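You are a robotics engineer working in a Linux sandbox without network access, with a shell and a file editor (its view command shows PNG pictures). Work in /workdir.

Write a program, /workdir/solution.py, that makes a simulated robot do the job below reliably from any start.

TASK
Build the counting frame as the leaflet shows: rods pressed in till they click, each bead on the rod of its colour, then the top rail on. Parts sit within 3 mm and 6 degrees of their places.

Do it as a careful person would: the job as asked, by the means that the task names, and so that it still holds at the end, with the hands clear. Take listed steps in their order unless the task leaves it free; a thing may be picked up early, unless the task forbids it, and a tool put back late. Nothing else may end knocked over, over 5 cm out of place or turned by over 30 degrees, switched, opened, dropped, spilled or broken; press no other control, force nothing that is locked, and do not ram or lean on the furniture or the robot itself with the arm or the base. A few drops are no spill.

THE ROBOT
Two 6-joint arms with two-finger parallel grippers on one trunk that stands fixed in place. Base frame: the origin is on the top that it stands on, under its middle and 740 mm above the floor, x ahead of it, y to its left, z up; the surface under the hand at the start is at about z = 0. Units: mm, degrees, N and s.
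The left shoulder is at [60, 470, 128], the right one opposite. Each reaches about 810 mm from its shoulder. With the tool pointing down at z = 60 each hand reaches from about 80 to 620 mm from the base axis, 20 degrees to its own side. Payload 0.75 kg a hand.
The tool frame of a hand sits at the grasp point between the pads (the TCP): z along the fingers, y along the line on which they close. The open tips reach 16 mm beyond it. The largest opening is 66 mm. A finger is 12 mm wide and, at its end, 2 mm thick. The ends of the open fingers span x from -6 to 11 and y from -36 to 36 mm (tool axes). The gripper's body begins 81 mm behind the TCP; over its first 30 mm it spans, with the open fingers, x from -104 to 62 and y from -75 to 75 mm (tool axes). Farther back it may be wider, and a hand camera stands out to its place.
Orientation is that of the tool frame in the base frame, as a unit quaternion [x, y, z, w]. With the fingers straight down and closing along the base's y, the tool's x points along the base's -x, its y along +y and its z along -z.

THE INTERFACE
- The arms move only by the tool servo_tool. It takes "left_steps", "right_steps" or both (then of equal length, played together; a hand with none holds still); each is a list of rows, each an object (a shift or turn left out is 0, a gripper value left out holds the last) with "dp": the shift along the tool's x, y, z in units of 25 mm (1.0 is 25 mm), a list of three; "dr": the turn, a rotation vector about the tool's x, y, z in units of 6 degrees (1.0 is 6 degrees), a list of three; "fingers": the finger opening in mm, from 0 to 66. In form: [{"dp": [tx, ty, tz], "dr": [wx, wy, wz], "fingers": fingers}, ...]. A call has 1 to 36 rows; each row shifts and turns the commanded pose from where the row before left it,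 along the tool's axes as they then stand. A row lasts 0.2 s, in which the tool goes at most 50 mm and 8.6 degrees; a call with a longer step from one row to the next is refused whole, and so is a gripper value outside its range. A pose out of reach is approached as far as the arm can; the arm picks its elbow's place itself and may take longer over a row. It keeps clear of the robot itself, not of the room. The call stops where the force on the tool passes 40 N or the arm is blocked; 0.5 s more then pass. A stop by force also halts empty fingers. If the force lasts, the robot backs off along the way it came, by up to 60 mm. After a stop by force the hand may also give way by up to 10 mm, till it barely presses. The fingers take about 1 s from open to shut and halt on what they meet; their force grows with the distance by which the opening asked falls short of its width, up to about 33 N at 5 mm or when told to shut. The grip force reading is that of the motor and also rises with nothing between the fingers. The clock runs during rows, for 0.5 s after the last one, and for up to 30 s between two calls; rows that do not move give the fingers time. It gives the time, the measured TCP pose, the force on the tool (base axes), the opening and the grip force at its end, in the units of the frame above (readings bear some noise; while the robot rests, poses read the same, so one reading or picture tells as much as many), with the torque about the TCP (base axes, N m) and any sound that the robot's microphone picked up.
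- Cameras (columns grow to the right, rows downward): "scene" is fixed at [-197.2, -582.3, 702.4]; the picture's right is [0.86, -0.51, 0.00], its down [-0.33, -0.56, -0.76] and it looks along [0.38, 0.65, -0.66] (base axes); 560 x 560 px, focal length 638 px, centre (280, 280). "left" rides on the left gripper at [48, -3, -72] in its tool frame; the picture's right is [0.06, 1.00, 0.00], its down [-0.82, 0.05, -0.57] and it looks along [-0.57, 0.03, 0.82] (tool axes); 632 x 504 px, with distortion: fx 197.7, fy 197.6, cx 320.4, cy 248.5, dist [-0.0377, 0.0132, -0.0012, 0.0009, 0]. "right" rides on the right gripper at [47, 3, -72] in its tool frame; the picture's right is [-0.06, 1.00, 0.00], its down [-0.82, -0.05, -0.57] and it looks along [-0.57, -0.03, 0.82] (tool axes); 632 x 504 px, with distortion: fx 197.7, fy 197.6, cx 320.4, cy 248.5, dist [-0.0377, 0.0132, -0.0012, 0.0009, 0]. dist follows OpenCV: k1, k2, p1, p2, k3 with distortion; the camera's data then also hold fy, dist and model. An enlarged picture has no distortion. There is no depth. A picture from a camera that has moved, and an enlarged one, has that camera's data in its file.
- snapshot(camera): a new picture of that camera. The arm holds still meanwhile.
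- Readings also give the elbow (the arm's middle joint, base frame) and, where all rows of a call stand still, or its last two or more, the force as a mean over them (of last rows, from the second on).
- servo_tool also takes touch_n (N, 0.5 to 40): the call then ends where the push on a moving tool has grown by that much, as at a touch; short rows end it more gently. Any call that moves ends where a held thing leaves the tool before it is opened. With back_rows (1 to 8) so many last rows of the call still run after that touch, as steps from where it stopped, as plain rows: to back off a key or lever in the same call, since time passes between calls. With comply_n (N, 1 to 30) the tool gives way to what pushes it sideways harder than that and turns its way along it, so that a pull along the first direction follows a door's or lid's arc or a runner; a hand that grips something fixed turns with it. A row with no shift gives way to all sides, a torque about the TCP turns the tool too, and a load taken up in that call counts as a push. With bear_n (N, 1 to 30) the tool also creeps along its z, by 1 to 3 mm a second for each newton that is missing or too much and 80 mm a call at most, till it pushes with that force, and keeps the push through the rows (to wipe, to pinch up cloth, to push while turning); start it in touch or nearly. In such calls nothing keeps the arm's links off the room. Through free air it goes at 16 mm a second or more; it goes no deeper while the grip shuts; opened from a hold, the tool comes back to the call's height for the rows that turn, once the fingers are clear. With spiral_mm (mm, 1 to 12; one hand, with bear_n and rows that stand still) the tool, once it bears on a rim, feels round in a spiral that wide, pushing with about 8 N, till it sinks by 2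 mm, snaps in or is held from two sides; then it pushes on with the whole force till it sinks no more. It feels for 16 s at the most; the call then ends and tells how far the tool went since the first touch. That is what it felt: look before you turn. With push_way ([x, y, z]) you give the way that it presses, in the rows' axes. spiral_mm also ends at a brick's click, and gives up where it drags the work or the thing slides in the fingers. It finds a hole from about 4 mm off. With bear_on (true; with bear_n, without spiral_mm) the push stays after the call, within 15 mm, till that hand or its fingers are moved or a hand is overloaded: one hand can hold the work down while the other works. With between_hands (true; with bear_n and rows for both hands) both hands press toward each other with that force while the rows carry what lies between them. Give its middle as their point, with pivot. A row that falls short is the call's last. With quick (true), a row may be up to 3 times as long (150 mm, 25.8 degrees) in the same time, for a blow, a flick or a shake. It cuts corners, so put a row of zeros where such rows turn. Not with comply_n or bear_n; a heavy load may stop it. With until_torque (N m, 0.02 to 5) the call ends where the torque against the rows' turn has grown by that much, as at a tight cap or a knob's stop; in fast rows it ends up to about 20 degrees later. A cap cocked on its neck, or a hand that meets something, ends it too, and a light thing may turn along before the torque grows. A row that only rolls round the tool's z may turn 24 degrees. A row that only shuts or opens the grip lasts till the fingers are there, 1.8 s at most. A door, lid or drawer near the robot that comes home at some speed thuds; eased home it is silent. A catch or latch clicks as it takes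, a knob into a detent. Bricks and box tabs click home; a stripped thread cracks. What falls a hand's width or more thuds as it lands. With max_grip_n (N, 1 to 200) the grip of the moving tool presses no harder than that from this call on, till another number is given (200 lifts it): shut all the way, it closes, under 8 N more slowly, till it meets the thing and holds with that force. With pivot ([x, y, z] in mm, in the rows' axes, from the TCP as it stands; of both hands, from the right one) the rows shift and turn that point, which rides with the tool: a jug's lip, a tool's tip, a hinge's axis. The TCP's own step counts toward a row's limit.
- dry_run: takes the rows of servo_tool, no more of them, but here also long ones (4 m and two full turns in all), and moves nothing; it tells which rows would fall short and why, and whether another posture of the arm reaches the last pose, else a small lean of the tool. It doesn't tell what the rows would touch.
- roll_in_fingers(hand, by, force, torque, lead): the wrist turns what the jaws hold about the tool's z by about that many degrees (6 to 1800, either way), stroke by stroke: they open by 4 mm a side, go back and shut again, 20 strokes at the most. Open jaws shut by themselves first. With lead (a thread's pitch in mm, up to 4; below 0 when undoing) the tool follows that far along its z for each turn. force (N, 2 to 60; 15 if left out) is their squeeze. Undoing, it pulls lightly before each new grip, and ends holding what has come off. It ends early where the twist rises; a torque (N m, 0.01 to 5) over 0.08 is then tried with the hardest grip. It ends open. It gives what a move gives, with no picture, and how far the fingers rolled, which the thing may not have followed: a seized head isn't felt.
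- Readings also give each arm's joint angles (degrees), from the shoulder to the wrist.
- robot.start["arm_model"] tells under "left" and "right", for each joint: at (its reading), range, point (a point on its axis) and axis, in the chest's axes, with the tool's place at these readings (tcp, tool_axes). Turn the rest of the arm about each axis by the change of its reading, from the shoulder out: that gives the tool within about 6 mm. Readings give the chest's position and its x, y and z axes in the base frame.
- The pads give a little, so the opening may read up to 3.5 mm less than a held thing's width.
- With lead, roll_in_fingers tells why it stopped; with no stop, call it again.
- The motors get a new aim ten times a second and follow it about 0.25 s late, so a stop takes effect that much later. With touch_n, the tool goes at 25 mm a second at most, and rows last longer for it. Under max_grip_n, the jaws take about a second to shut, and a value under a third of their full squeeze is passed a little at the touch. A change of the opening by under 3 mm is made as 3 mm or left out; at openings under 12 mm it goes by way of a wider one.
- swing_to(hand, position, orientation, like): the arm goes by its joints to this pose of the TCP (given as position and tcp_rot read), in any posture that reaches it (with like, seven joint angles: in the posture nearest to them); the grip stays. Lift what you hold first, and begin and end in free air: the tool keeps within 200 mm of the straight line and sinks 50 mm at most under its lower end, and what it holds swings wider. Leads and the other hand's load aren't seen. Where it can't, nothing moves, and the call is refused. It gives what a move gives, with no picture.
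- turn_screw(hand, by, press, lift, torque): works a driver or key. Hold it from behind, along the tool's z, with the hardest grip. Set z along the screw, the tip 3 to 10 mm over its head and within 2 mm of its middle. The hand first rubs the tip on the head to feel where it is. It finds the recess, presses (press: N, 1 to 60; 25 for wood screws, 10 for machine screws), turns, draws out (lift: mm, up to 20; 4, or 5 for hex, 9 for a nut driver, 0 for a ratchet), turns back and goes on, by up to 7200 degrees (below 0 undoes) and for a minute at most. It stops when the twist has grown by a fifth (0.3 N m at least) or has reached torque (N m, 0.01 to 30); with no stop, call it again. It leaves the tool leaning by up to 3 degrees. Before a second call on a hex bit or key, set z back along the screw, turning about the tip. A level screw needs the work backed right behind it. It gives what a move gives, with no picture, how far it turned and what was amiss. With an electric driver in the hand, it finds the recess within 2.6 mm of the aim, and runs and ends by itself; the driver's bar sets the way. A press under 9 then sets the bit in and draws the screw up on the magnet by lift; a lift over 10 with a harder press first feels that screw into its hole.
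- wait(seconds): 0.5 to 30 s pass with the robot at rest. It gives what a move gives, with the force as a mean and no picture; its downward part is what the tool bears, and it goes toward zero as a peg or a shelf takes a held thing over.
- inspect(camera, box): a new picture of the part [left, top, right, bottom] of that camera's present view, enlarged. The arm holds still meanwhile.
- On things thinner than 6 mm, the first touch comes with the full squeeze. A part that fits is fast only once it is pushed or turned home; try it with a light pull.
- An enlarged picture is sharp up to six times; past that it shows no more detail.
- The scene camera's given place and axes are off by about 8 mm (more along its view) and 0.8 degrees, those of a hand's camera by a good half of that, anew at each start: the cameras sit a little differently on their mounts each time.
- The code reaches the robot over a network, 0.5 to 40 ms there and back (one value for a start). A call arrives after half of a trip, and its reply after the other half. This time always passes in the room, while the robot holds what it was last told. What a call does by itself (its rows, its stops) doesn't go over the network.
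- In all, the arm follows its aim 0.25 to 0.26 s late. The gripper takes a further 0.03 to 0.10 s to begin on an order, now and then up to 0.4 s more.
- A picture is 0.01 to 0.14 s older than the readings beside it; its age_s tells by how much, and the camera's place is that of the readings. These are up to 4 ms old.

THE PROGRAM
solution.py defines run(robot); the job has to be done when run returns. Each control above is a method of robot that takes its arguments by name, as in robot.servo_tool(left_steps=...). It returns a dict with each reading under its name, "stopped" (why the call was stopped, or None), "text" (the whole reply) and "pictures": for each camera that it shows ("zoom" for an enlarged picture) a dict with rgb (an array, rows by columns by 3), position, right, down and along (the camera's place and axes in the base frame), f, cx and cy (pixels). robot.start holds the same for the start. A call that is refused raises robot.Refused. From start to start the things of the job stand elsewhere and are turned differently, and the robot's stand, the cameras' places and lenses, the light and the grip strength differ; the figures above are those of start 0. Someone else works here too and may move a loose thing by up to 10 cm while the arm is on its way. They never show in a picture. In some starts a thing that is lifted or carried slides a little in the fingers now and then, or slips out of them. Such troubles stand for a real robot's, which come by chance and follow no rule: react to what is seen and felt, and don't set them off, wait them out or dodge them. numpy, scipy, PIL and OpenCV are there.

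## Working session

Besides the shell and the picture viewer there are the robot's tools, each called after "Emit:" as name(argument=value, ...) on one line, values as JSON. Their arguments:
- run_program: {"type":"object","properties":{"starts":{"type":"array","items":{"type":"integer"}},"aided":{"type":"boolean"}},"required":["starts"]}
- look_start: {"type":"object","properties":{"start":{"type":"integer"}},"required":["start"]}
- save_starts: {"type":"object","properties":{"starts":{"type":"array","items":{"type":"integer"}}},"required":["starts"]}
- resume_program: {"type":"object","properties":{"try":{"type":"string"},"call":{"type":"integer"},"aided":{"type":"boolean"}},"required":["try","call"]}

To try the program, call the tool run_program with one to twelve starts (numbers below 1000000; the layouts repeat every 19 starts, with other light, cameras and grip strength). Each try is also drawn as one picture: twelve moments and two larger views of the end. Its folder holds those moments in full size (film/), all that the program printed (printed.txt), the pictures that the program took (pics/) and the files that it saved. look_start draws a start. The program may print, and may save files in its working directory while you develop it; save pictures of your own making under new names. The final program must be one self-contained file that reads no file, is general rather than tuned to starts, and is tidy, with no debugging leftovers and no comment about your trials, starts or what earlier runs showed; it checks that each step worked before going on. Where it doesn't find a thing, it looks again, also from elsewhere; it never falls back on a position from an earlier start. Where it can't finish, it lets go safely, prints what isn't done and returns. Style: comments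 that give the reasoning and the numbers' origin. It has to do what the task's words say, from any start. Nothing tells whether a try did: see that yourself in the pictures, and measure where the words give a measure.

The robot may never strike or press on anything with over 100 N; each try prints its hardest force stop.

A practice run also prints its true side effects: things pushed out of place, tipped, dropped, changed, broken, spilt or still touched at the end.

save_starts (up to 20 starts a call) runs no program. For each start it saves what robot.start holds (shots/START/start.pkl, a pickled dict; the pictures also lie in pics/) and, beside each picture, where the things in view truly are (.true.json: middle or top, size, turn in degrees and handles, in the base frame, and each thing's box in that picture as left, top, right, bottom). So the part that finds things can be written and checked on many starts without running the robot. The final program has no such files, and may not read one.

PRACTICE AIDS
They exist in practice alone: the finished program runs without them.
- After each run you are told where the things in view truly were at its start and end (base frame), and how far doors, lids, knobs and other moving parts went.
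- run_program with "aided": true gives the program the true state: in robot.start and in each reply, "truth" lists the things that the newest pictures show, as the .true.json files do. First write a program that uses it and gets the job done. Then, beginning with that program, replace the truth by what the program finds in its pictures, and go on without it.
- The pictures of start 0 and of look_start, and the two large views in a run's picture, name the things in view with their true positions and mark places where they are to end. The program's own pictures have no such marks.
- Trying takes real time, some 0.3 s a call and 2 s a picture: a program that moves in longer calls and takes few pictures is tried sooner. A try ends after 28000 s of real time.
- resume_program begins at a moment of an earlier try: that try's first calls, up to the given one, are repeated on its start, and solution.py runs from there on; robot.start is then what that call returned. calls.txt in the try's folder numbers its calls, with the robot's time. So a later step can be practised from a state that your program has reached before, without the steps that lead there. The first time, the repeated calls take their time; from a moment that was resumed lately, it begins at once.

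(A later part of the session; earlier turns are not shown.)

```bash
cd /workdir; cat src/30_vision.py src/40_parts.py
```

```text
# -------------------------------------------------------------------- vision

# Hue (degrees), least and most saturation, least brightness of what is looked
# for, after the picture is balanced so that the mat has the colour MAT_RGB.
MAT_RGB = np.array([0.40, 0.50, 0.425])
COLOURS = {"mat": (85, 175, 0.10, 0.55, 0.2), "wood": (16, 40, 0.36, 0.76, 0.16),
           "red": (-15, 14, 0.55, 1.0, 0.25), "blue": (200, 250, 0.50, 1.0, 0.22),
           "yellow": (41, 62, 0.62, 1.0, 0.30), "paper": (0, 360, 0.0, 0.20, 0.62),
           "grey": (0, 360, 0.0, 0.09, 0.3), "cream": (30, 84, 0.03, 0.28, 0.48)}


def white_balance(rgb):
    """Channel gains that give the mat, the only green thing, its usual colour."""
    rgb = cv2.blur(rgb.astype(np.float32) / 255, (5, 5))
    hue, saturation, value = cv2.split(cv2.cvtColor(rgb, cv2.COLOR_RGB2HSV))
    green = (hue > 85) & (hue < 175) & (saturation > 0.1) & (value > 0.15)
    return MAT_RGB / np.median(rgb[green], 0)


class Picture:
    """A picture together with the true pose of the camera that took it."""

    def __init__(self, data, camera, gains):
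        self.camera = camera
        self.focal = np.array([data["f"], data.get("fy", data["f"])])
        self.centre = np.array([data["cx"], data["cy"]]) - 0.5   # pixel middles are whole numbers here
        self.lens = np.array(data.get("dist", np.zeros(5)))
        self.rgb = (data["rgb"] * gains / 255).astype(np.float32)
        self.size = np.array(self.rgb.shape[1::-1])
        self.clear = np.ones(self.rgb.shape[:2], np.uint8)   # 0 where a held part blocks the view
        self.light = self.rgb ** 2.2   # blur shifts an edge unless it is sought in linear light
        self.hsv = cv2.cvtColor(cv2.GaussianBlur(self.rgb, (0, 0), 0.8), cv2.COLOR_RGB2HSV)

    def through_lens(self, x, y):
        k1, k2, p1, p2, k3 = self.lens
        r2 = x * x + y * y
        gain = 1 + r2 * (k1 + r2 * (k2 + r2 * k3))
        return np.stack([x * gain + 2 * p1 * x * y + p2 * (r2 + 2 * x * x),
                         y * gain + p1 * (r2 + 2 * y * y) + 2 * p2 * x * y], -1) * self.focal + self.centre

    def pixel(self, points):
        """Where points lie in the picture; what is behind the camera lands outside it."""
        p = apply(inv(self.camera), points)
        depth = np.maximum(p[..., 2], 0.4 * np.hypot(p[..., 0], p[..., 1]) + 1e-6)
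        return self.through_lens(p[..., 0] / depth, p[..., 1] / depth)

    def on_level(self, pixels, z):
        """Where the lines of sight of pixels meet the height z."""
        ray = (pixels - self.centre) / self.focal
        for _ in range(8):
            ray += (pixels - self.through_lens(ray[..., 0], ray[..., 1])) / self.focal
        ray = np.insert(ray, 2, 1, -1) @ self.camera[:3, :3].T
        return self.camera[:3, 3] + ray * (z - self.camera[2, 3]) / np.minimum(ray[..., 2:], -1e-3)

    def blot_out(self, points):
        cv2.fillConvexPoly(self.clear, cv2.convexHull(self.pixel(points).astype(np.int32)), 0)

    def shows(self, pixels):
        return np.all((pixels > 4) & (pixels < self.size - 5), -1) & (sample(self.clear, pixels[None])[0] > 0)

    def mask(self, colour):
        low, high, weak, strong, dark = COLOURS[colour]
        hue, saturation, value = cv2.split(self.hsv)
        return (((hue - low) % 360 <= high - low) & (saturation >= weak) & (saturation <= strong)
                & (value > dark) & (self.clear > 0))

    def patches(self, colour):
        """The outlines, in pixels, of all but the smallest patches of a colour."""
        outlines, _ = cv2.findContours(self.mask(colour).astype(np.uint8), cv2.RETR_EXTERNAL, cv2.CHAIN_APPROX_NONE)
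        return [outline[:, 0].astype(float) for outline in outlines if cv2.contourArea(outline) > 25]

    def share(self, colour, points):
        """Share of the points that show this colour."""
        if len(points) == 0:
            return 0.0
        return float(np.mean(sample(self.mask(colour).astype(np.float32), self.pixel(points)[None])))

    def edges(self, points, tangents, reach):
        """Seek the edge across each outline point, within reach (mm). Gives its
        pixel, the direction of the search and whether there is an edge."""
        middle = self.pixel(points)
        along = unit(self.pixel(points + 0.2 * tangents) - middle)
        across = along @ np.array([[0.0, 1.0], [-1.0, 0.0]])
        span = max(1.5, reach * self.scale(points))
        steps = np.arange(-span - 3, span + 3.01, 0.25)
        line = middle[:, None] + steps[:, None] * across[:, None]
        profile = sum(sample(self.light, line + k * along[:, None]) for k in (-1.5, 0, 1.5)) / 3
        slope = np.linalg.norm(gaussian_filter1d(profile, 3.5, axis=1, order=1), axis=2)
        peaks = (slope >= np.roll(slope, 1, 1)) & (slope > np.roll(slope, -1, 1)) & (np.abs(steps) <= span)
        # The root keeps a strong edge nearby from outweighing a fair one in the right place.
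        best = np.argmax(peaks * np.sqrt(slope) * np.exp(-0.7 * (steps / span) ** 2), 1)
        rows = np.arange(len(best))
        before, peak, after = (slope[rows, best + k] for k in (-1, 0, 1))
        offset = steps[best] + 0.125 * np.clip((before - after) / (before - 2 * peak + after - 1e-12), -1, 1)
        grain = 0.0002 + 0.007 * profile[rows, best].mean(1) ** 0.55   # twice the slope that grain makes
        found = peaks[rows, best] & (peak > grain) & self.shows(middle)
        return middle + offset[:, None] * across, across, found

    def scale(self, points):
        """Pixels per mm at these points."""
        return self.focal[0] / max(20.0, np.median(apply(inv(self.camera), points)[:, 2]))


def sample(image, pixels):
    return cv2.remap(image, pixels.astype(np.float32), None, cv2.INTER_LINEAR, borderMode=cv2.BORDER_CONSTANT)


def ring(centre, radius, count=16):
    """Points and tangents of a level circle."""
    angle = np.arange(count) * 2 * np.pi / count
    out = np.stack([np.cos(angle), np.sin(angle), 0 * angle], 1)
    return np.asarray(centre, float) + radius * out, np.cross(UP, out)


def stroke(a, b, spacing=4.0):
    """Points and tangents of a straight edge."""
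    a, b = np.asarray(a, float), np.asarray(b, float)
    count = max(2, int(np.linalg.norm(b - a) / spacing))
    return a + (np.arange(count)[:, None] + 0.5) / count * (b - a), np.tile(unit(b - a), (count, 1))


def silhouette(profile, eye, spacing):
    """Points and tangents of the outline of a convex turned body, seen from eye.
    profile lists its radii and heights."""
    cloud = np.vstack([ring((0, 0, z), radius, 72)[0] for radius, z in profile])
    sight = unit(cloud.mean(0) - eye)
    plane = np.linalg.svd(sight[None])[2][1:]
    rays = cloud - eye
    hull = cloud[cv2.convexHull((rays @ plane.T / (rays @ sight)[:, None] * 1000).astype(np.float32),
                                returnPoints=False)[:, 0]]
    hull = np.vstack([hull, hull[:1]])
    # Spread the points evenly as the eye sees them.
    way = np.r_[0, np.cumsum(np.linalg.norm(np.diff(hull @ plane.T, axis=0), axis=1))]
    steps = np.arange(spacing / 2, way[-1] - 0.3, spacing)
    before, points, after = (np.stack([np.interp(steps + k, way, hull[:, i]) for i in range(3)], 1)
                             for k in (-0.3, 0, 0.3))
    return points, unit(after - before)


def joined(parts):
    return tuple(np.vstack(column) for column in zip(*parts))


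class Fit:
    """Pose of a thing, found by laying its outline on the edges in a picture.

    outline(eye) gives points and tangents in the thing's own frame. slack says
    how far it may be shifted and turned (about pivot) from the guess; reach,
    how far the first edges are sought from the guess shifted by first."""

    def __init__(self, picture, outline, guess, slack, reach=4.0, pivot=(0, 0, 0), first=(0, 0, 0)):
        x, slack, pivot = np.r_[first, np.zeros(3)], np.asarray(slack, float), pose(pos=pivot)

        def moved(x):
            return guess @ pivot @ nudge(x) @ inv(pivot)

        self.pose, self.support, self.doubt, self.stray = moved(x), 0.0, slack, 0.0
        for span in (reach, reach, reach / 2, reach / 4, 0.6):
            points, tangents = outline(apply(inv(self.pose), picture.camera[:3, 3]))
            placed = apply(self.pose, points)
            seen, across, found = picture.edges(placed, tangents @ self.pose[:3, :3].T, span)
            if found.sum() < 8:
                return
            noise = max(0.4, span * picture.scale(placed) / 4)
            # Neighbouring points err alike, so that all of them count as about 25.
            weight = np.sqrt(min(1.0, 25 / found.sum()))

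            def misses(x):
                off = picture.pixel(apply(moved(x), points[found])) - seen[found]
                return np.sum(off * across[found], 1) / noise

            def cost(x):
                miss = misses(x)
                return np.r_[weight * np.sign(miss) * np.sqrt(np.log1p(miss ** 2)), x / slack]

            result = least_squares(cost, x, x_scale=slack, max_nfev=15)
            x = result.x
            self.pose = moved(x)
        self.hits = np.zeros(len(points), bool)
        self.hits[found] = np.abs(misses(x)) < 2
        self.support, self.stray = self.hits.mean(), np.linalg.norm(x / slack)
        self.doubt = np.sqrt(np.diag(np.linalg.inv(result.jac.T @ result.jac)))


GRID = 2.0   # mm per cell of the maps below


def ground_map(pictures, colour, heights, middle, span):
    """Map of the table around middle: 1 where a thing of that colour stands,
    -1 on the mat, 0 where that isn't seen. A place belongs to a block only if
    the block shows at both its foot's and its top's height, which takes the
    side faces out."""
    steps = np.arange(-span, span + 1, GRID)
    places = np.stack(np.meshgrid(middle[0] + steps, middle[1] + steps), -1)
    votes = []
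    for picture in pictures:
        signs = picture.mask(colour).astype(np.float32) - picture.mask("mat")
        votes.append(np.min([sample(signs, picture.pixel(np.insert(places, 2, z, -1))) for z in heights], 0))
    return (np.sum(votes, 0) / np.maximum(1, np.sum(np.abs(votes), 0))).astype(np.float32), places


def best_rectangle(ground, places, length, width, yaws=range(0, 180, 3), open_side=False):
    """Score (1 at best) and pose of the rectangle that is fullest inside and
    has the most mat around it. With open_side, what lies on its +y side doesn't count."""

    def mean_over(part):
        """Cells that aren't seen, as in deep shade, are left out as long as they are few."""
        total, seen = (cv2.filter2D(values, -1, (part / part.sum()).astype(np.float32),
                                    borderType=cv2.BORDER_CONSTANT) for values in (ground, np.abs(ground)))
        return total / np.maximum(seen, 0.6)

    half = np.hypot(length, width) / 2 // GRID + 8
    cells = np.insert(np.stack(np.meshgrid(*[np.arange(-half, half + 1) * GRID] * 2), -1), 2, 0, -1)
    best = (-1.0, None)
    for yaw in yaws:
        own = cells @ turn(UP * yaw)
        outside = np.maximum(np.abs(own[..., 0]) - length / 2, np.abs(own[..., 1]) - width / 2)
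        rim = (outside > 0) & (outside < 12) & ~(open_side & (own[..., 1] > 0))
        full, around = mean_over(outside <= 0), mean_over(rim)
        score = 0.5 * np.minimum(full, -around) + 0.25 * (full - around)
        cell = np.unravel_index(score.argmax(), score.shape)
        if score[cell] > best[0]:
            best = (float(score[cell]), flat(*places[cell], yaw))
    return best

# ----------------------------------------------------------------- the parts
# Sizes are measured on the parts. A thing's own frame has its origin in the
# middle of its underside, z up and x along its length.

PITCH = 62.0                                 # between the holes of base and rail
ROD_COLOURS = ("red", "blue", "yellow")      # the dots along the base's x
BEADS = {"red": 3, "blue": 2, "yellow": 4}   # in the leaflet's order
PAD = 11.0                                   # the pads pinch about 5 mm behind the fingertips (z = 16)
LEVEL = (20, 20, 1.5, 0.4, 0.4, 8)           # slack of a thing that lies flat; z and tilt allow for the arm


class Shape:
    """What is the same for all parts of a kind. The fingers close along its y."""
    spins = np.arange(0, 360, 15)   # turns about z that leave it the same
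    is_round = True
    clear = 40.0                    # this far above their grip, the fingers are free of it
    offsets = (0,)                  # how far along it the grip can be moved for mere carrying
    steepest = 50                   # and how far the fingers may lean then
    rests = [np.eye(4)]             # its poses when it is laid down at the origin

    def grasp(self, lean, offset=0):
        """The tool's pose in the part's frame."""
        axes = downward(0, lean)
        lengthwise = np.eye(3)[self.size.argmax()]
        return pose(axes, UP * self.grip_height + lengthwise * offset - PAD * axes[:, 2])

    def grasps(self, for_fitting):
        """Grasps with what speaks against them, the plainest first. A part that
        is only to be laid elsewhere can be held in more ways."""
        leans, offsets = range(-self.steepest, self.steepest + 1, 10), self.offsets
        if for_fitting:
            leans, offsets = self.leans, (0,)
        return sorted(((0.4 * abs(lean) + 0.1 * abs(offset), self.grasp(lean, offset))
                       for lean in leans for offset in offsets), key=lambda entry: entry[0])

    def ways(self, place):
        """All poses in which it stands just as it does in this one."""
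        return place @ pose(turn(np.outer(self.spins, UP)))

    def fit_askew(self, picture, middle, axis):
        """Of a part that lies anyhow, about this middle and with its length along this axis."""
        pivot, slack = UP * self.size[2] / 2, (8, 8, 8, 15, 15, 0.01 if self.is_round else 15)
        fits = [Fit(picture, self.outline, pose(axes, middle - axes @ pivot), slack, 8, pivot, axes.T @ axis * along)
                for axes in self.attitudes(axis) for along in (0, -8, 8)]
        fit = max(fits, key=lambda fit: fit.support - 0.03 * fit.stray)
        return fit if fit.support > 0.6 else None

    @property
    def thickness(self):
        return self.size[1]

    @property
    def corners(self):
        return np.array([(x, y, z) for z in (1, 0) for x, y in ((-1, -1), (1, -1), (1, 1), (-1, 1))]
                        ) * self.size * [0.5, 0.5, 1]

    @property
    def cloud(self):
        """Points all over its box."""
        lines = [np.linspace(low, high, 2 + int((high - low) / 12))
                 for low, high in zip(self.corners.min(0), self.corners.max(0))]
        return np.stack(np.meshgrid(*lines), -1).reshape(-1, 3)


class Board(Shape):
    """A wooden block with three holes in a row."""
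    spins, is_round = np.array([0, 180]), False
    leans = (0, 10, -10, 20, -20, 30, -30, 40, -40)
    grip_height, opening, offsets = 7.0, 44.0, (0, 35, -35, 65, -65)
    tint, rests = "wood", [flat(0, 0, yaw) for yaw in range(0, 180, 45)]

    def __init__(self, name, size, pitch, dots=False):
        self.name, self.size = name, np.array(size, float)
        self.holes = np.array([[k * pitch, 0, size[2]] for k in (-1, 0, 1)])
        self.dots = self.holes - [0, 28, 0] if dots else []
        self.face = self.cloud[self.cloud[:, 2] == size[2]]

    def outline(self, eye):
        top = self.corners[:4]
        return joined([stroke(a, b) for a, b in zip(top, np.roll(top, -1, 0))]
                      + [ring(dot, 6) for dot in self.dots])

    def held_outline(self, eye):
        """The ends are at the picture's rim or in the fingers' shade, so the holes count too."""
        return joined([self.outline(eye)] + [ring(hole - UP, 4, 14) for hole in self.holes])

    def attitudes(self, axis):
        return [pointing(axis)]

    def seek(self, pictures, middle, span):
        ground = ground_map(pictures, "wood", (1, self.size[2] - 1), middle, span)
        return best_rectangle(*ground, *self.size[:2])

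    def shows(self, picture, place, colour, inset=3):
        """Share of its top, as far as that is in the picture, that has this colour."""
        face = apply(place, self.face * (1 - 2 * inset / self.size * [1, 1, 0]))
        face = face[picture.shows(picture.pixel(face))]
        return picture.share(colour, face) if len(face) > 12 else 0.0

    def has_left(self, picture, place):
        """Whether the mat shows where it was. The outer 12 mm don't count, as the
        hands themselves drag things a little."""
        return self.shows(picture, place, "mat", inset=12) > 0.2

    def fit(self, picture, guess, slack=LEVEL, reach=6.0):
        """None if it isn't there. Its long edges would also fit if it had been
        slid along them, so its ends count too, and no mat may show on it. The
        fingers and a held rail can hide two thirds of its outline."""
        fit = Fit(picture, self.outline, guess, slack, reach)
        crosswise = np.abs(self.outline(None)[1][:, 1]) > 0.7
        there = (fit.support > 0.2 and fit.hits[crosswise].sum() >= 5
                 and self.shows(picture, fit.pose, "mat") < 0.05 and self.shows(picture, fit.pose, "wood") > 0.2)
        return fit if there else None


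class Rod(Shape):
    name, size = "rod", np.array([10.0, 10.0, 124.0])
    shoulder = 108.0      # above it is the pin, 7 mm thick, that takes the rail
    sunk = 20.0           # how deep it sits in the base (21 in the block)
    grip_height = 82.0    # the fingertips stay well above the base, the palm above the pin
    opening, clear = 30.0, 68.0
    leans = (0, 10, 20, 30, 40, 50, 60, -10, -20, -30, -40, -50, -60)   # from 50 on, they serve a lying rod too
    tint, steepest, offsets = "cream", 130, (0, 18, -35, -70)
    rests = [np.eye(4)] + [flat(0, 0, yaw) @ pose(turn([0, 90, 0]), (-62, 0, 5)) for yaw in range(0, 360, 45)]

    def attitudes(self, axis):
        return [pointing(way * axis) @ turn([0, 90, 0]) for way in (1, -1)]

    def outline(self, eye, hidden=(0, 0)):
        """hidden is a stretch of its length that can't be seen."""
        body = silhouette([(3.8, 0), (5, 2), (5, 107)], eye, 1.5)
        pin = silhouette([(3.5, 108), (3.5, 121.5), (2.3, 124)], eye, 1.0)
        points, tangents = joined([body, pin])
        z = points[:, 2]
        shown = ((z < 105) | (z > 112)) & ~((z >= hidden[0]) & (z < hidden[1]))
        return points[shown], tangents[shown]

    def held_outline(self, eye):
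        return self.outline(eye, hidden=(self.grip_height - 10, 105))

    def fit(self, picture, guess, slack=(4, 4, 1, 2.5, 2.5, 0.01), reach=6.0):
        """Of a rod that stands in a hole."""
        fit = Fit(picture, lambda eye: self.outline(eye, hidden=(-1, 24)), guess, slack, reach, UP * self.sunk)
        return fit if fit.support > 0.5 else None


class PinHeldRod(Rod):
    """A rod that is taken by its pin, the fingertips just above its shoulder."""
    thickness, grip_height, clear = 7.0, Rod.shoulder + 6.5, 36.0


class Bead(Shape):
    name, size = "bead", np.array([34.0, 34.0, 15.0])
    grip_height, opening = 7.5, 46.0
    leans = (0, 10, 20, 30)
    profile = [(10.8 + 6.2 * np.cos(angle), 7.5 + side * (1.3 + 6.2 * np.sin(angle)))
               for angle in np.linspace(0, np.pi / 2, 7) for side in (-1, 1)]

    def outline(self, eye):
        return joined([silhouette(self.profile, eye, 2.0), ring((0, 0, 13.6), 5.6, 20)])

    held_outline = outline

    def attitudes(self, axis):
        return [np.eye(3)] + [turn(turn(UP * heading)[0] * tilt) for tilt in (35, 75) for heading in range(0, 360, 60)]

    def fit(self, picture, guess, slack=(6, 6, 2, 2, 2, 0.01), reach=4.0):
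        fit = Fit(picture, self.outline, guess, slack, reach, UP * 7.5)
        return fit if fit.support > 0.5 else None

    def shows(self, picture, place, colour):
        return picture.share(colour, apply(place, ring((0, 0, 14), 11)[0]))

    def tops_stack(self, picture, seat):
        """The beads on a rod look much alike, so the outline has to fit better here than one bead lower."""
        here, below = (Fit(picture, self.outline, shifted(seat, -UP * drop), (0.8, 0.8, 0.8, 1, 1, 0.01), 1.5).support
                       for drop in (0, self.size[2]))
        return here > max(0.45, below + 0.05)


BASE = Board("base", (210, 76, 28), PITCH, dots=True)
BLOCK = Board("rod block", (160, 55, 28), 50)
RAIL = Board("top rail", (170, 26, 14), PITCH)
ROD, PIN, BEAD = Rod(), PinHeldRod(), Bead()


class Part:
    """One thing. place is its pose in the room; held, its pose in the tool."""

    def __init__(self, shape, place, colour=None):
        self.shape, self.place, self.colour, self.held = shape, place, colour, None
        self.fast = False   # whether it has clicked home

    def __str__(self):
        return f"{self.colour} bead" if self.colour else self.shape.name
```

```bash
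cd /workdir; cat src/45_find.py src/50_room.py src/60_hand.py
```

```text
# -------------------------------------------------------------- finding things

def levelled(fit, point, z=0.0):
    """The fitted pose without its tilt, kept the same at this point of the thing."""
    place = flat(0, 0, yaw_of(fit.pose), z)
    return shifted(place, (apply(fit.pose, point) - apply(place, point)) * [1, 1, 0])


def dots_seen(picture, base):
    """How many of the base's dots show their own colour."""
    return sum(picture.share(colour, ring(dot, 3, 8)[0])
               for colour, dot in zip(ROD_COLOURS, apply(base, BASE.dots)))


def find_board(pictures, board, middle=(250, 30), span=480):
    """Pose of a board, or None. The base is turned the way that its dots say."""
    score, guess = board.seek(pictures, middle, span)
    if score < 0.4:
        return None
    if board is BASE:
        guess = max(board.ways(guess), key=lambda way: sum(dots_seen(picture, way) for picture in pictures))
    # With something at one of its ends, the guess is off lengthwise.
    fits = [fit for picture in pictures for along in (0, -10, 10, -20, 20)
            if (fit := board.fit(picture, guess @ flat(along, 0, 0)))]
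    best = max(fits, key=lambda fit: fit.support - fit.doubt[:2].max(), default=None)
    return levelled(best, board.holes[1]) if best and best.support > 0.5 else None


def find_beads(pictures, colour, boards):
    """Poses of the beads of one colour that lie on the mat, in the tray or on
    one of these boards. Their size tells them from the dots and labels on the
    base; their round outline, from the drawings on the leaflet."""
    fits = []
    for picture in pictures:
        for patch in picture.patches(colour):
            level = 3.0   # the tray's floor is at 4
            for board in boards:
                top = board.shape.size[2]
                spot = apply(inv(board.place), picture.on_level(patch, top + 7.5).mean(0))
                if np.all(np.abs(spot[:2]) < board.shape.size[:2] / 2):
                    level = top
            middle, sides, _ = cv2.minAreaRect(picture.on_level(patch, level + 7.5)[:, :2].astype(np.float32))
            if 20 < min(sides) and max(sides) < 46:
                fit = BEAD.fit(picture, flat(*middle, 0, level))
                if fit and fit.support > 0.6 and BEAD.shows(picture, fit.pose, colour) > 0.5:
                    fits.append(fit)
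    places = []
    for fit in sorted(fits, key=lambda fit: fit.doubt[:2].max() - fit.support):
        if all(np.linalg.norm(fit.pose[:2, 3] - other[:2, 3]) > 25 for other in places):
            places.append(levelled(fit, UP * 7.5, fit.pose[2, 3]))
    return places


def rod_stands(pictures, hole):
    """A rod's foot is at least half as bright as the wood round it; an empty hole, a tenth (in blue)."""
    middle, around = ring(hole, 1.5)[0], ring(hole, 10)[0]
    for picture in pictures:
        inside, outside = (np.median(sample(picture.rgb[..., 2], picture.pixel(points)[None]))
                           for points in (middle, around))
        if picture.share("wood", around) > 0.6 and inside < 0.3 * outside:
            return False
    return True


def find_strays(pictures, shape, colour, room):
    """Middles and axes, the likeliest first, of parts that may lie askew, as after a
    fall. The ends of a patch give two lines of sight; of all ways to lay the
    part between them, the one counts that the other pictures bear out best."""
    length, heights = shape.size.max(), np.arange(4, 130, 4.0)[:, None]
    signs, ends, strays = [], [], []
    for picture in pictures:
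        for part in room.parts:
            if part.shape.name == shape.name and part.colour == colour:
                picture.blot_out(apply(part.place, shape.corners))
        signs.append(-picture.mask("mat").astype(np.float32))
        for patch in picture.patches(colour or shape.tint):
            along, across = np.linalg.svd(patch - patch.mean(0), full_matrices=False)[2] @ patch.T
            if np.ptp(across) < 3 * shape.thickness * picture.scale(picture.on_level(patch, 30)):
                cv2.fillPoly(signs[-1], [patch.astype(np.int32)], 1)
                ends += permutations(picture.on_level(patch[end], heights) for end in (along.argmin(), along.argmax()))
    for first, last in ends:
        ways = (last - first[:, None]).reshape(-1, 3)
        lines = np.repeat(first, len(last), 0)[:, None] + np.linspace(0.1, 0.9, 7)[:, None] * length * unit(ways)[:, None]
        votes = sum(sample(sign, picture.pixel(lines)).mean(1) for picture, sign in zip(pictures, signs))
        # A patch of another length may be half hidden or two parts, so that weighs less than one picture.
        votes -= np.minimum(0.8, 3 * np.abs(np.linalg.norm(ways, axis=1) / length - 1))
        # It rests on something, and only its far end can be inside anything, as in a hole.
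        lowest = lines[..., 2].min(1)
        votes[(room.gap(lines[:, :-1]) < 0) | (lowest < 2) | (lowest > 50)] = 0
        best = votes.argmax()
        strays.append((votes[best], lines[best].mean(0), unit(ways[best])))
    return [(middle, axis) for votes, middle, axis in sorted(strays, key=lambda stray: -stray[0]) if votes > 1]


def find_tray(pictures):
    score, place = best_rectangle(*ground_map(pictures, "grey", (11,), (250, -30), 450), 190, 190, range(0, 90, 3))
    return place if score > 0.4 else None


def find_leaflet(pictures):
    """Pose of the middle of the leaflet's front edge, y pointing to its back. It
    faces the robot; the edge is where 420 mm of paper meet the mat."""
    score, place = best_rectangle(*ground_map(pictures, "paper", (0,), (450, 0), 430), 420, 24,
                                  range(-130, -49, 2), open_side=True)
    return place @ flat(0, -12, 0) if score > 0.3 else None

# ------------------------------------------------------------ what is in the way

# Points on the gripper's body in its tool frame: its front, the camera and its back.
HOUSING = [*product(np.linspace(-104, 62, 13), np.linspace(-75, 75, 12), [-81]),
           *product((42, 52, 62), (-12, 0, 12), [-68]), *product((-110, 0, 62), (-50, 50), (-130, -190))]


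def hand_points(opening):
    """The body's points and the fingers', which grow from 12 x 2 mm at their
    tips to 60 x 42 mm at the body."""
    points = list(HOUSING)
    for z in np.arange(16, -81, -9.5):
        half, thick = min(30, 6 + 0.34 * (16 - z)), 2 + 0.41 * (16 - z)
        points += [(x, side * (opening / 2 + out), z) for side in (-1, 1) for out in (0, thick / 2, thick)
                   for x in np.linspace(-half, half, 2 + int(half / 6))]
    return np.array(points, float)


class Room:
    """Everything that the arms must keep off: fixed boxes, and the parts where they are now."""

    def __init__(self):
        self.boxes, self.parts = {}, []
        self.put("mast foot", np.eye(4), (104, 104, 130), is_round=True)
        self.put("mast", flat(-130, 0, 0), (300, 70, 900))
        for y in (-470, 470):
            self.put(f"arm's plate {y}", flat(62, y, 0), (206, 206, 7), is_round=True)
            self.put(f"arm's turret {y}", flat(62, y, 0), (128, 128, 160), is_round=True)
            self.put(f"arm's case {y}", flat(-70, y, 0), (140, 104, 65))

    def put(self, name, place, size, is_round=False):
        """place is the middle of the box's underside."""
        self.boxes[name] = (place, np.array(size, float), is_round)

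    def put_tray(self, place):
        """Its rim: 190 mm square and 12 mm high."""
        for turns in range(4):
            self.put(f"tray rim {turns}", place @ flat(0, 0, 90 * turns) @ flat(0, 92, 0), (190, 7, 12))

    def put_leaflet(self, edge):
        """It stands like a tent, 265 mm high and 193 mm deep, with the wall right behind it."""
        self.put("leaflet", edge @ pose(turn([-20, 0, 0])) @ flat(0, 40, 0), (440, 80, 285))
        self.put("leaflet's back", edge @ flat(0, 140, 0), (440, 100, 268))
        self.put("wall", flat(edge[0, 3] + 250, 0, 0), (100, 2000, 1000))

    def gap(self, points, skip=None):
        """For each set of points, its least distance from all things (100 at most)."""
        gap = np.full(len(points), 100.0)
        middles = points.mean(1)
        radius = np.linalg.norm(points - middles[:, None], axis=2).max()
        lying = [(part.place, part.shape.size, part.shape.is_round)
                 for part in self.parts if part.held is None and part is not skip]
        for place, size, is_round in [*self.boxes.values(), *lying]:
            to_box = inv(place @ pose(pos=UP * size[2] / 2))
            near = (np.abs(apply(to_box, middles)) - size / 2).max(1) < radius + gap
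            own = np.abs(apply(to_box, points[near]))
            if is_round:
                own[..., :2] = np.linalg.norm(own[..., :2], axis=-1, keepdims=True)
            gap[near] = np.minimum(gap[near], (own - size / 2).max(2).min(1))
        return gap

# ------------------------------------------------------------------ the hands

MARGIN = 15.0     # kept from everything while travelling; the tool trails its path by up to 10 mm
CEILING = 148.0   # above the rods' tops (132): safe even if they have been moved meanwhile


class Hand(Arm):
    """An arm with its camera, that finds its way round the things in the room."""

    def __init__(self, robot, side, room):
        super().__init__(robot, side)
        self.room, self.drawn_mount = room, self.mount
        view = robot.start["pictures"][side]
        self.gains = white_balance(view["rgb"])
        self.whole = Picture(view, self.mount, self.gains)   # the view, in the tool frame
        self.part = None                                     # what it holds
        self.shunned = []                                    # postures that didn't work, each with a penalty
        self.parking = pose(downward(0), (290, self.sign * 440, 330))
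        self.open_middle = pose(downward(0), (250, self.sign * 180, 310))

    def look(self, points=None, margin=10.0, past_load=True):
        """A picture; enlarged to these points, if any are given."""
        box = None
        if points is not None:
            own = apply(inv(self.tool), points)
            pixels, rim = self.whole.pixel(own), margin * self.whole.scale(own)
            low, high = pixels.min(0) - rim, pixels.max(0) + rim
            half = self.whole.size / 2 * np.clip(np.max((high - low) / self.whole.size), 1 / 6, 1)
            middle = np.clip((low + high) / 2, half, self.whole.size - half)
            if half[0] < self.whole.size[0] / 3:
                box = np.r_[middle - half, middle + half].round().astype(int).tolist()
        if box:
            data = self.robot.inspect(camera=self.side, box=box)["pictures"]["zoom"]
        else:
            data = self.robot.snapshot(camera=self.side)["pictures"][self.side]
        picture = Picture(data, self.tool @ self.mount, self.gains)
        if self.part and past_load:
            shape = self.part.shape
            middle = UP * shape.size[2] / 2
            picture.blot_out(apply(self.tool @ self.part.held, (shape.cloud - middle) * (1 + 5 / shape.size) + middle))
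        return picture

    def sees(self, tools, points):
        """Whether all points lie between the picture's upper edge (17 degrees
        behind the tool's z) and the fingertips (25 degrees before it)."""
        ray = np.einsum("nji,nkj->nki", tools[:, :3, :3], points - tools[:, None, :3, 3]) - self.mount[:3, 3]
        ahead, aside = np.degrees(np.arctan2(-ray[..., 0], ray[..., 2])), np.abs(ray[..., 1]) / ray[..., 2]
        return np.all((ahead > -13) & (ahead < 22) & (aside < 0.8), 1)

    def viewpoints(self, points):
        """Roomy postures, drawn at random, from which the camera looks down on all these points."""
        low, high = np.array([-90, -45, -5, -70, 30, -130]), np.array([90, 50, 125, 70, 120, 130])
        low, high = np.maximum(low, self.chain.limits[:, 0] + 8), np.minimum(high, self.chain.limits[:, 1] - 8)
        q = np.random.default_rng(0).uniform(low, high, (60000, 6))
        tools = self.tool_at(q)
        ray = points.mean(0) - (tools @ self.mount)[:, :3, 3]
        q = q[self.sees(tools, points) & self.chain.in_range(q, 4) & (angle_between(ray, -UP) < 42)
              & (np.linalg.norm(ray, axis=1) < 550) & (angle_between(tools[:, :3, 2], -UP) < 45)
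              & (tools[:, 2, 3] > 180) & (self.sign * tools[:, 1, 3] > -130)]
        return q[self.gap(q) > 2 * MARGIN] if len(q) else q

    def body(self, q, opening=None):
        """Where the gripper's points are, for a stack of joint angles. Without
        an opening: as it is now, with what it holds."""
        points = hand_points(opening or self.width)
        if self.part and not opening:
            points = np.vstack([points, apply(self.part.held, self.part.shape.cloud)])
        tools = self.tool_at(q)
        return points @ tools[:, :3, :3].transpose(0, 2, 1) + tools[:, None, :3, 3]

    def gap(self, q, opening=None, skip=None):
        """Room left round the gripper and the forearm (45 mm in radius); only the
        fingers may come near the table. The robot keeps the gripper, but not its
        load, off its own shoulder, which catches things up to 100 mm from its
        axis once they are 33 mm up."""
        q = np.reshape(q, (-1, 6))
        body, forearm = self.body(q, opening), apply(self.stand, self.chain.forearm(q + self.zero))
        gap = np.min([self.room.gap(body, skip), self.room.gap(forearm) - 45, body[:, :len(HOUSING), 2].min(1)], 0)
        if self.part and not opening:
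            load = body[:, -len(self.part.shape.cloud):]
            aside = np.linalg.norm(load[..., :2] - self.chain.shoulder[:2], axis=2)
            gap = np.minimum(gap, np.maximum(aside - 100, 33 - load[..., 2]).min(1))
        return gap

    def shun(self, tool, penalty=20.0):
        """Have later plans prefer other postures to this one."""
        self.shunned.append((self.joints_for(tool), penalty))

    @contextmanager
    def trying(self, tool):
        """Shun this posture if what is done from it goes wrong."""
        try:
            yield
        except Trouble:
            self.shun(tool)
            raise

    def dislike(self, q):
        return sum(np.where(np.abs(q - bad).max(1) < 5, penalty, 0) for bad, penalty in self.shunned)

    def can_work(self, tool, rise):
        """Whether there is a roomy way to above a pose, and the robot allows the way down to it."""
        above = shifted(tool, UP * rise)
        route = self.route(self.joints_for(above), MARGIN + 3)
        allowed = route and self.allows(np.vstack([*route, self.joints_for(between(above, tool, 15))]))
        if not allowed:
            self.shun(tool, np.inf)
        return allowed

    def height(self, q):
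        """Of the lowest point of the hand and its load."""
        return self.body(np.reshape(q, (-1, 6)))[..., 2].min()

    def sweep(self, a, b):
        """Joint angles from a to b, in steps that fit a row."""
        way = self.chain.forward(np.linspace(a, b, 9))
        length = np.linalg.norm(np.diff(way[:, :3, 3], axis=0), axis=1).max() * 8
        swing = np.linalg.norm(turn_of(way[1:, :3, :3] @ way[:-1, :3, :3].transpose(0, 2, 1)), axis=1).max() * 8
        return np.linspace(a, b, int(max(length / 36, swing / 7.5)) + 2)[1:]

    def is_free(self, q, sweep, margin):
        """Whether a sweep from q keeps this margin, also midway between its steps."""
        path = np.vstack([q, sweep])
        path = np.vstack([path, (path[1:] + path[:-1]) / 2])
        return self.gap(path).min() > margin and self.height(path) > margin

    def climb(self, q, rise, back, least, aside=None):
        """Joint angles from q straight up, drawn back toward the shoulder, where the
        arm reaches higher; before that, perhaps aside (x, y and a turn about the
        vertical). None if that leaves less than the least room."""
        tool = corner = self.tool_at(q)
        tools = np.zeros((0, 4, 4))
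        if aside is not None:
            corner = pose(turn(UP * aside[2]) @ tool[:3, :3], tool[:3, 3] + (aside[0], aside[1], 0))
            tools = np.vstack([between(tool, corner, 12, 5), [corner] * 2])   # it waits for the tool to catch up
        inward = unit((self.chain.shoulder - corner[:3, 3]) * [1, 1, 0])
        path = self.joints_for(np.vstack([tools, between(corner, shifted(corner, UP * rise + inward * back), 30)]))
        return np.vstack([q, path]) if self.chain.in_range(path).all() and self.gap(path).min() > least else None

    def ways_up(self, q):
        """Straight ways from q up to ever more room, each with what speaks against it."""
        least, lacking = min(MARGIN, self.gap(q)[0] - 1), max(0.0, CEILING + 4 - self.height(q))
        ways = [(q[None], 5 * lacking)]
        for rise in {lacking / 2, lacking, lacking + 40, lacking + 90, lacking + 160} - {0}:
            for back in (0, 50, 100, 170):
                if (way := self.climb(q, rise, back, least)) is not None:
                    ways.append((way, rise + back + 5 * max(0.0, lacking - rise)))
                    break
        return ways

    def ways_out(self, q, middle, margin):
        """Ways from a tight place, as under the shoulder or beside the mast, to a
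        posture in the open; those first that lead away from the arm's own foot."""
        room, lacking = self.gap(q)[0] - 1, max(0.0, CEILING + 4 - self.height(q))
        outward = unit((self.tool_at(q)[:3, 3] - self.chain.shoulder) * [1, 1, 0])
        asides = [None] + [(*(turn(UP * heading) @ outward * size)[:2], spin) for spin in (0, -45, 45)
                           for heading in (0, 45, -45, 90, -90, 135, -135, 180) for size in (45, 90)]
        for least, aside in product((margin, margin - 10), asides):
            for rise, back in ((lacking, 0), (lacking + 40, 60), (lacking + 40, 150), (lacking / 2, 0)):
                way = self.climb(q, rise, back, min(least, room), aside)
                if way is not None and self.is_free(way[-1], across := self.sweep(way[-1], middle), margin):
                    yield way, across
                    break

    def route(self, goal, margin=MARGIN):
        """Joint angles that lead up and across, and then down to the goal's,
        without touching anything. None if there is no such way."""
        options = sorted(product(self.ways_up(self.q), self.ways_up(goal)), key=lambda pair: pair[0][1] + pair[1][1])
        for (up, _), (down, _) in options:
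            across = self.sweep(up[-1], down[-1])
            route = np.vstack([up[1:], across]), down[::-1][1:]
            if self.is_free(up[-1], across, margin) and self.allows(np.vstack(route)):
                return route
        middle = np.r_[self.joints_for(self.open_middle)[:5], (self.q[5] + goal[5]) / 2]
        outs = (np.vstack([way[1:], across]) for way, across in islice(self.ways_out(self.q, middle, margin), 20))
        if (out := next(filter(self.allows, outs), None)) is not None:
            for way, _ in islice(self.ways_out(goal, middle, margin), 4):
                route = np.vstack([out, self.sweep(middle, way[-1])]), way[::-1][1:]
                if self.allows(np.vstack(route)):
                    return route
        return None

    def can_go(self, goal):
        q = self.joints_for(goal)
        return self.chain.in_range(q) and self.gap(q)[0] > MARGIN and self.route(q) is not None

    def go(self, path, **options):
        """Follow a path through free air and come to rest at its end."""
        went = self.follow(path, rest=2, **options)
        self.check_grip()
        if not went:
            raise Trouble(f"the {self.side} hand was stopped on its way")

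    def shift(self, goal, **options):
        """Go straight to a pose nearby."""
        path = self.joints_for(between(self.tool, goal, 12))
        if not self.chain.in_range(path[-1]):
            raise Trouble(f"the {self.side} hand doesn't reach that far")
        if not self.in_step:
            self.get_in_step()
        self.go(path, **options)

    def travel(self, goal, check=None):
        """Go to a pose. check is shown a picture before the hand comes down among the things."""
        if not self.in_step:
            self.get_in_step()
        route = self.route(self.joints_for(goal))
        if route is None:
            raise Trouble(f"the {self.side} hand finds no free way")
        across, down = route
        if check and self.height(self.joints_for(goal)) < CEILING and len(down):
            self.go(across)
            check(self.look())
            self.go(down)
        else:
            self.go(np.vstack([across, down]))
        self.in_step = False

    def park(self):
        if np.linalg.norm(self.tool[:3, 3] - self.parking[:3, 3]) > 50:
            self.travel(self.parking)

    def holds(self, shape):
        """The pads give, so the opening reads up to 3.5 mm less than the part's width."""
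        return -3.5 < self.width - shape.thickness < 1.5

    def check_grip(self):
        if self.part and not self.holds(self.part.shape):
            part, self.part = self.part, None
            self.room.parts.remove(part)
            raise Trouble(f"the {part} slipped out of the fingers")
```

```bash
cd /workdir; cat src/70_calibrate.py src/75_plan.py
```

```text
# ---------------------------------------------------------------- calibration

def sight_base(picture, near=(250, 50), span=350):
    """Pose of the base as a camera of uncertain pose sees it, or None."""
    score, guess = BASE.seek([picture], near, span)
    if score > 0.4:
        fits = [Fit(picture, BASE.outline, way, (30, 30, 20, 5, 5, 8), 8) for way in BASE.ways(guess)]
        fit = max(fits, key=lambda fit: fit.support + 0.2 * dots_seen(picture, fit.pose))
        if fit.support > 0.8:
            return Fit(picture, BASE.outline, fit.pose, (30, 30, 30, 8, 8, 8), 2).pose
    return None


def calibration_views(hand, base, count):
    """Postures that show the whole base and differ as much as can be."""
    q, chosen = hand.viewpoints(apply(base, BASE.corners * [1.15, 1.3, 1])), [hand.q]
    for _ in range(min(count, len(q))):
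        apart = np.linalg.norm((q[:, None] - chosen) * [1, 1, 1, 1, 1, 0.5], axis=2).min(1)
        chosen.append(q[apart.argmax()])
    return sorted(chosen[1:], key=lambda view: view[5])   # the wrist's roll is the slow joint


def adjust(hand, sights, base, doubt):
    """Find the joints' zeros, the camera's seat, the arm's stand and the base's
    place from sights of the base, each a pair of joint readings and the base's
    pose in the camera. doubt says how well base is known (mm and degrees).
    Gives the base's pose and each sight's miss in mm."""
    q, seen = (np.array(column) for column in zip(*sights))
    foot = pose(pos=hand.chain.shoulder * [1, 1, 0])
    # How far each unknown usually is from its drawn value, in the order of parts().
    spread = np.r_[[1] * 3, [3] * 3, [4] * 3, [0.4] * 3, 6, 6, 1, 0.6, 0.6, doubt]

    def parts(x):
        stand = foot @ nudge(np.r_[x[12:17], 0]) @ inv(foot)
        return x[:6], hand.drawn_mount @ nudge(x[6:12]), stand, base @ flat(*x[17:])

    def misses(x):
        zero, mount, stand, place = parts(x)
        error = inv(place) @ stand @ hand.chain.forward(q + zero) @ mount @ seen
        middle = BASE.holes[1]
        return np.hstack([(error @ np.append(middle, 1))[:, :3] - middle, 3 * turn_of(error[:, :3, :3])])

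    def cost(x):
        return np.r_[misses(x).ravel() / 0.35, x / spread]   # sights scatter by 0.35 mm and 0.12 degrees

    x = least_squares(cost, np.zeros(20), x_scale=spread).x
    hand.zero, hand.mount, hand.stand, place = parts(x)
    hand.whole.camera = hand.mount
    return place, np.abs(misses(x)).max(1)


def calibrate(hand, base, known):
    """The fingertips lie up to 6 degrees from where they are read, mostly because
    each joint's zero is off. Sights of the base from several sides bring that
    down to about half a mm. Gives the base's pose; if that is known, it is kept,
    so that both arms agree on where things are."""
    sights, found, miss = [], base, None
    doubt = (0.3, 0.3, 0.1) if known else (100, 100, 30)
    for q in calibration_views(hand, base, 8):
        if not hand.can_go(hand.tool_at(q)):
            continue
        hand.travel(hand.tool_at(q))
        picture = hand.look(apply(found, BASE.corners), margin=45 if len(sights) < 2 else 20)
        place = sight_base(picture, found[:2, 3], 170)
        if place is not None:
            sights.append((hand.q, inv(picture.camera) @ place))
            found, miss = adjust(hand, sights, base, doubt)
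    while len(sights) > 5 and miss.max() > 1.2:   # leave out a sight that disagrees with the others
        del sights[miss.argmax()]
        found, miss = adjust(hand, sights, base, doubt)
    if len(sights) < 5 or miss.max() > 2.5:
        raise Trouble(f"the {hand.side} hand's sights of the base don't agree")
    return found

# ------------------------------------------------------------------- planning

ROD_TOP = BASE.size[2] - ROD.sunk + ROD.size[2]


class Step:
    """One part to be put on the base. Heights are those of its underside: where
    it meets its counterpart, where it is let go and where it is to end."""

    def __init__(self, shape, hole, meets, ends, free=None, colour=None):
        self.shape, self.hole, self.colour, self.kind = shape, hole, colour, (shape, colour)
        self.meets, self.ends, self.free = meets, ends, free or ends
        self.rise = max(shape.clear, meets + 20 - self.free)   # from there up to where the hand takes aim

    def seat(self, base, height):
        return base @ pose(pos=(BASE.holes[self.hole][0], 0, height))

    def __str__(self):
        what = f"{self.colour} bead" if self.colour else self.shape.name
        return what + ("" if self.shape is RAIL else f" at the {ROD_COLOURS[self.hole]} dot")


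def leaflet_steps():
    """The steps in the leaflet's order. A bead is let go 60 mm up at the lowest,
    which keeps the camera above the rods; it slides the last 32 mm."""
    top, steps = BASE.size[2], []
    steps += [Step(ROD, hole, top, top - ROD.sunk) for hole in range(3)]
    for colour, count in BEADS.items():
        for ends in top + BEAD.size[2] * np.arange(count):
            steps.append(Step(BEAD, ROD_COLOURS.index(colour), ROD_TOP, ends, max(60, ends + 3), colour))
    return steps + [Step(RAIL, 1, ROD_TOP, top - ROD.sunk + ROD.shoulder)]


def ease(hand, tools, part, rise, least, spare=4):
    """How well the hand can work on a part at each of these poses, coming from
    rise above it: room to spare (15 mm at most) less the strain on the joints.
    It is -inf out of reach, nearly level or with less than the least room."""
    q = np.array([hand.joints_for(shifted(tools, UP * rise * share)) for share in (0, 0.5, 1)])
    good = hand.chain.in_range(q, spare).all(0) & (angle_between(tools[:, :3, 2], -UP) < 65)
    score = np.full(len(tools), -np.inf)
    if good.any():
        q = q[:, good]
        gap = np.min([hand.gap(level, part.shape.opening, part) for level in q], 0)
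        # The wrist is stiffest unrolled, and a nearly straight elbow has no reach to spare.
        strain = np.abs(q[0][:, [3, 5]]) @ [0.06, 0.03] + 0.4 * np.maximum(0, 36 - q[2, :, 2])
        # The robot is likely to refuse the gripper's middle within about 190 mm of the arm's own foot.
        from_foot = (tools[good] @ [0, 0, -60, 1])[:, :3] - hand.chain.shoulder * [1, 1, 0]
        strain += np.maximum(0, 200 - np.linalg.norm(from_foot, axis=1)) + hand.dislike(q[0])
        score[good] = np.where(gap > least, np.minimum(gap, 15) - strain, -np.inf)
    return score


def best_pick(hand, part, grasp):
    """Ease of the best way to take a part, the part's pose turned to suit that
    way, and the pose it will have in the tool."""
    shape = part.shape
    ways = shape.ways(part.place)
    tools = ways @ grasp
    # Leaning, a fingertip's corner comes lower; it has to stay 2.5 mm off what the part lies on.
    tips = np.array([(x, y * (shape.opening / 2 + 2), 16, 1) for x in (-6, 6) for y in (-1, 1)])
    floor = max(0.0, apply(part.place, shape.corners)[:, 2].min())
    rise = np.maximum(0, floor + 2.5 - (tools @ tips.T)[:, 2].min(1))
    tools = shifted(tools, np.outer(rise, UP))
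    score = np.where(rise < 7, ease(hand, tools, part, shape.clear, 2), -np.inf)
    best = score.argmax()
    return score[best], ways[best], inv(tools[best]) @ ways[best]


def best_drop(hand, part, held, goal, rise):
    """Ease of the best way to bring a part to its goal, and the goal turned to suit that way.
    Until it is in the hand, some room and reach are kept spare for a grip that turns out otherwise."""
    ways = part.shape.ways(goal)
    least, spare = (2, 0.5) if hand.part else (2 if goal[2, 3] < 6 else 6, 4)
    score = ease(hand, ways @ inv(held), part, rise, least, spare)
    return score.max(), ways[score.argmax()]


def best_carry(hands, parts, goal, rise, for_fitting=True):
    """The easiest way to bring one of these parts to a goal: hand, part, its
    turned pose, its pose in the tool and the turned goal. None if there is no way."""
    best, plan = -np.inf, None
    for cost, grasp in parts[0].shape.grasps(for_fitting):
        if best > 30 - cost:
            break
        for hand in hands:
            for part in parts:
                picking, way, held = best_pick(hand, part, grasp)
                if picking + 15 - cost > best:
                    dropping, end = best_drop(hand, part, held, goal, rise)
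                    if picking + dropping - cost > best:
                        best, plan = picking + dropping - cost, (hand, part, way, held, end)
    return plan


def view_past_rail(hand, above, base):
    """From straight above the base, the held rail hides it. Gives a pose beside
    that one from which one end of the base and much of its top are to be seen."""
    offsets = np.array([(x, y, 0) for x in (0, -30, 30, -60, 60) for y in (-85, 85, -60, 60)])
    views = shifted(above, offsets @ base[:3, :3].T)
    q, top = hand.joints_for(views), apply(base, BASE.corners[:4])
    score = (40 * (hand.sees(views, top[[0, 3]]) | hand.sees(views, top[[1, 2]]))
             + 30 * np.mean([hand.sees(views, dot[None]) for dot in apply(base, BASE.dots)], 0)
             + np.abs(offsets) @ [-0.1, 0.3, 0] - hand.dislike(q))
    return views[np.where(hand.chain.in_range(q, 2) & (hand.gap(q) > MARGIN), score, -np.inf).argmax()]


def free_spots(room, hands, shape):
    """Poses on the bare mat with room for a part and the fingers round it,
    those first that are handiest: some 330 mm from these arms' shoulders."""
    grid = [flat(x, y, 0) @ rest for x in range(80, 481, 25) for y in range(-300, 301, 25) for rest in shape.rests]
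    gaps = room.gap(np.array([apply(place, shape.cloud) for place in grid]))

    def drawback(entry):
        place, gap = entry
        return max(abs(np.linalg.norm((place[:3, 3] - hand.chain.shoulder)[:2]) - 330) for hand in hands) - min(gap, 70)

    return [place for place, gap in sorted(zip(grid, gaps), key=drawback) if gap > 25]
```

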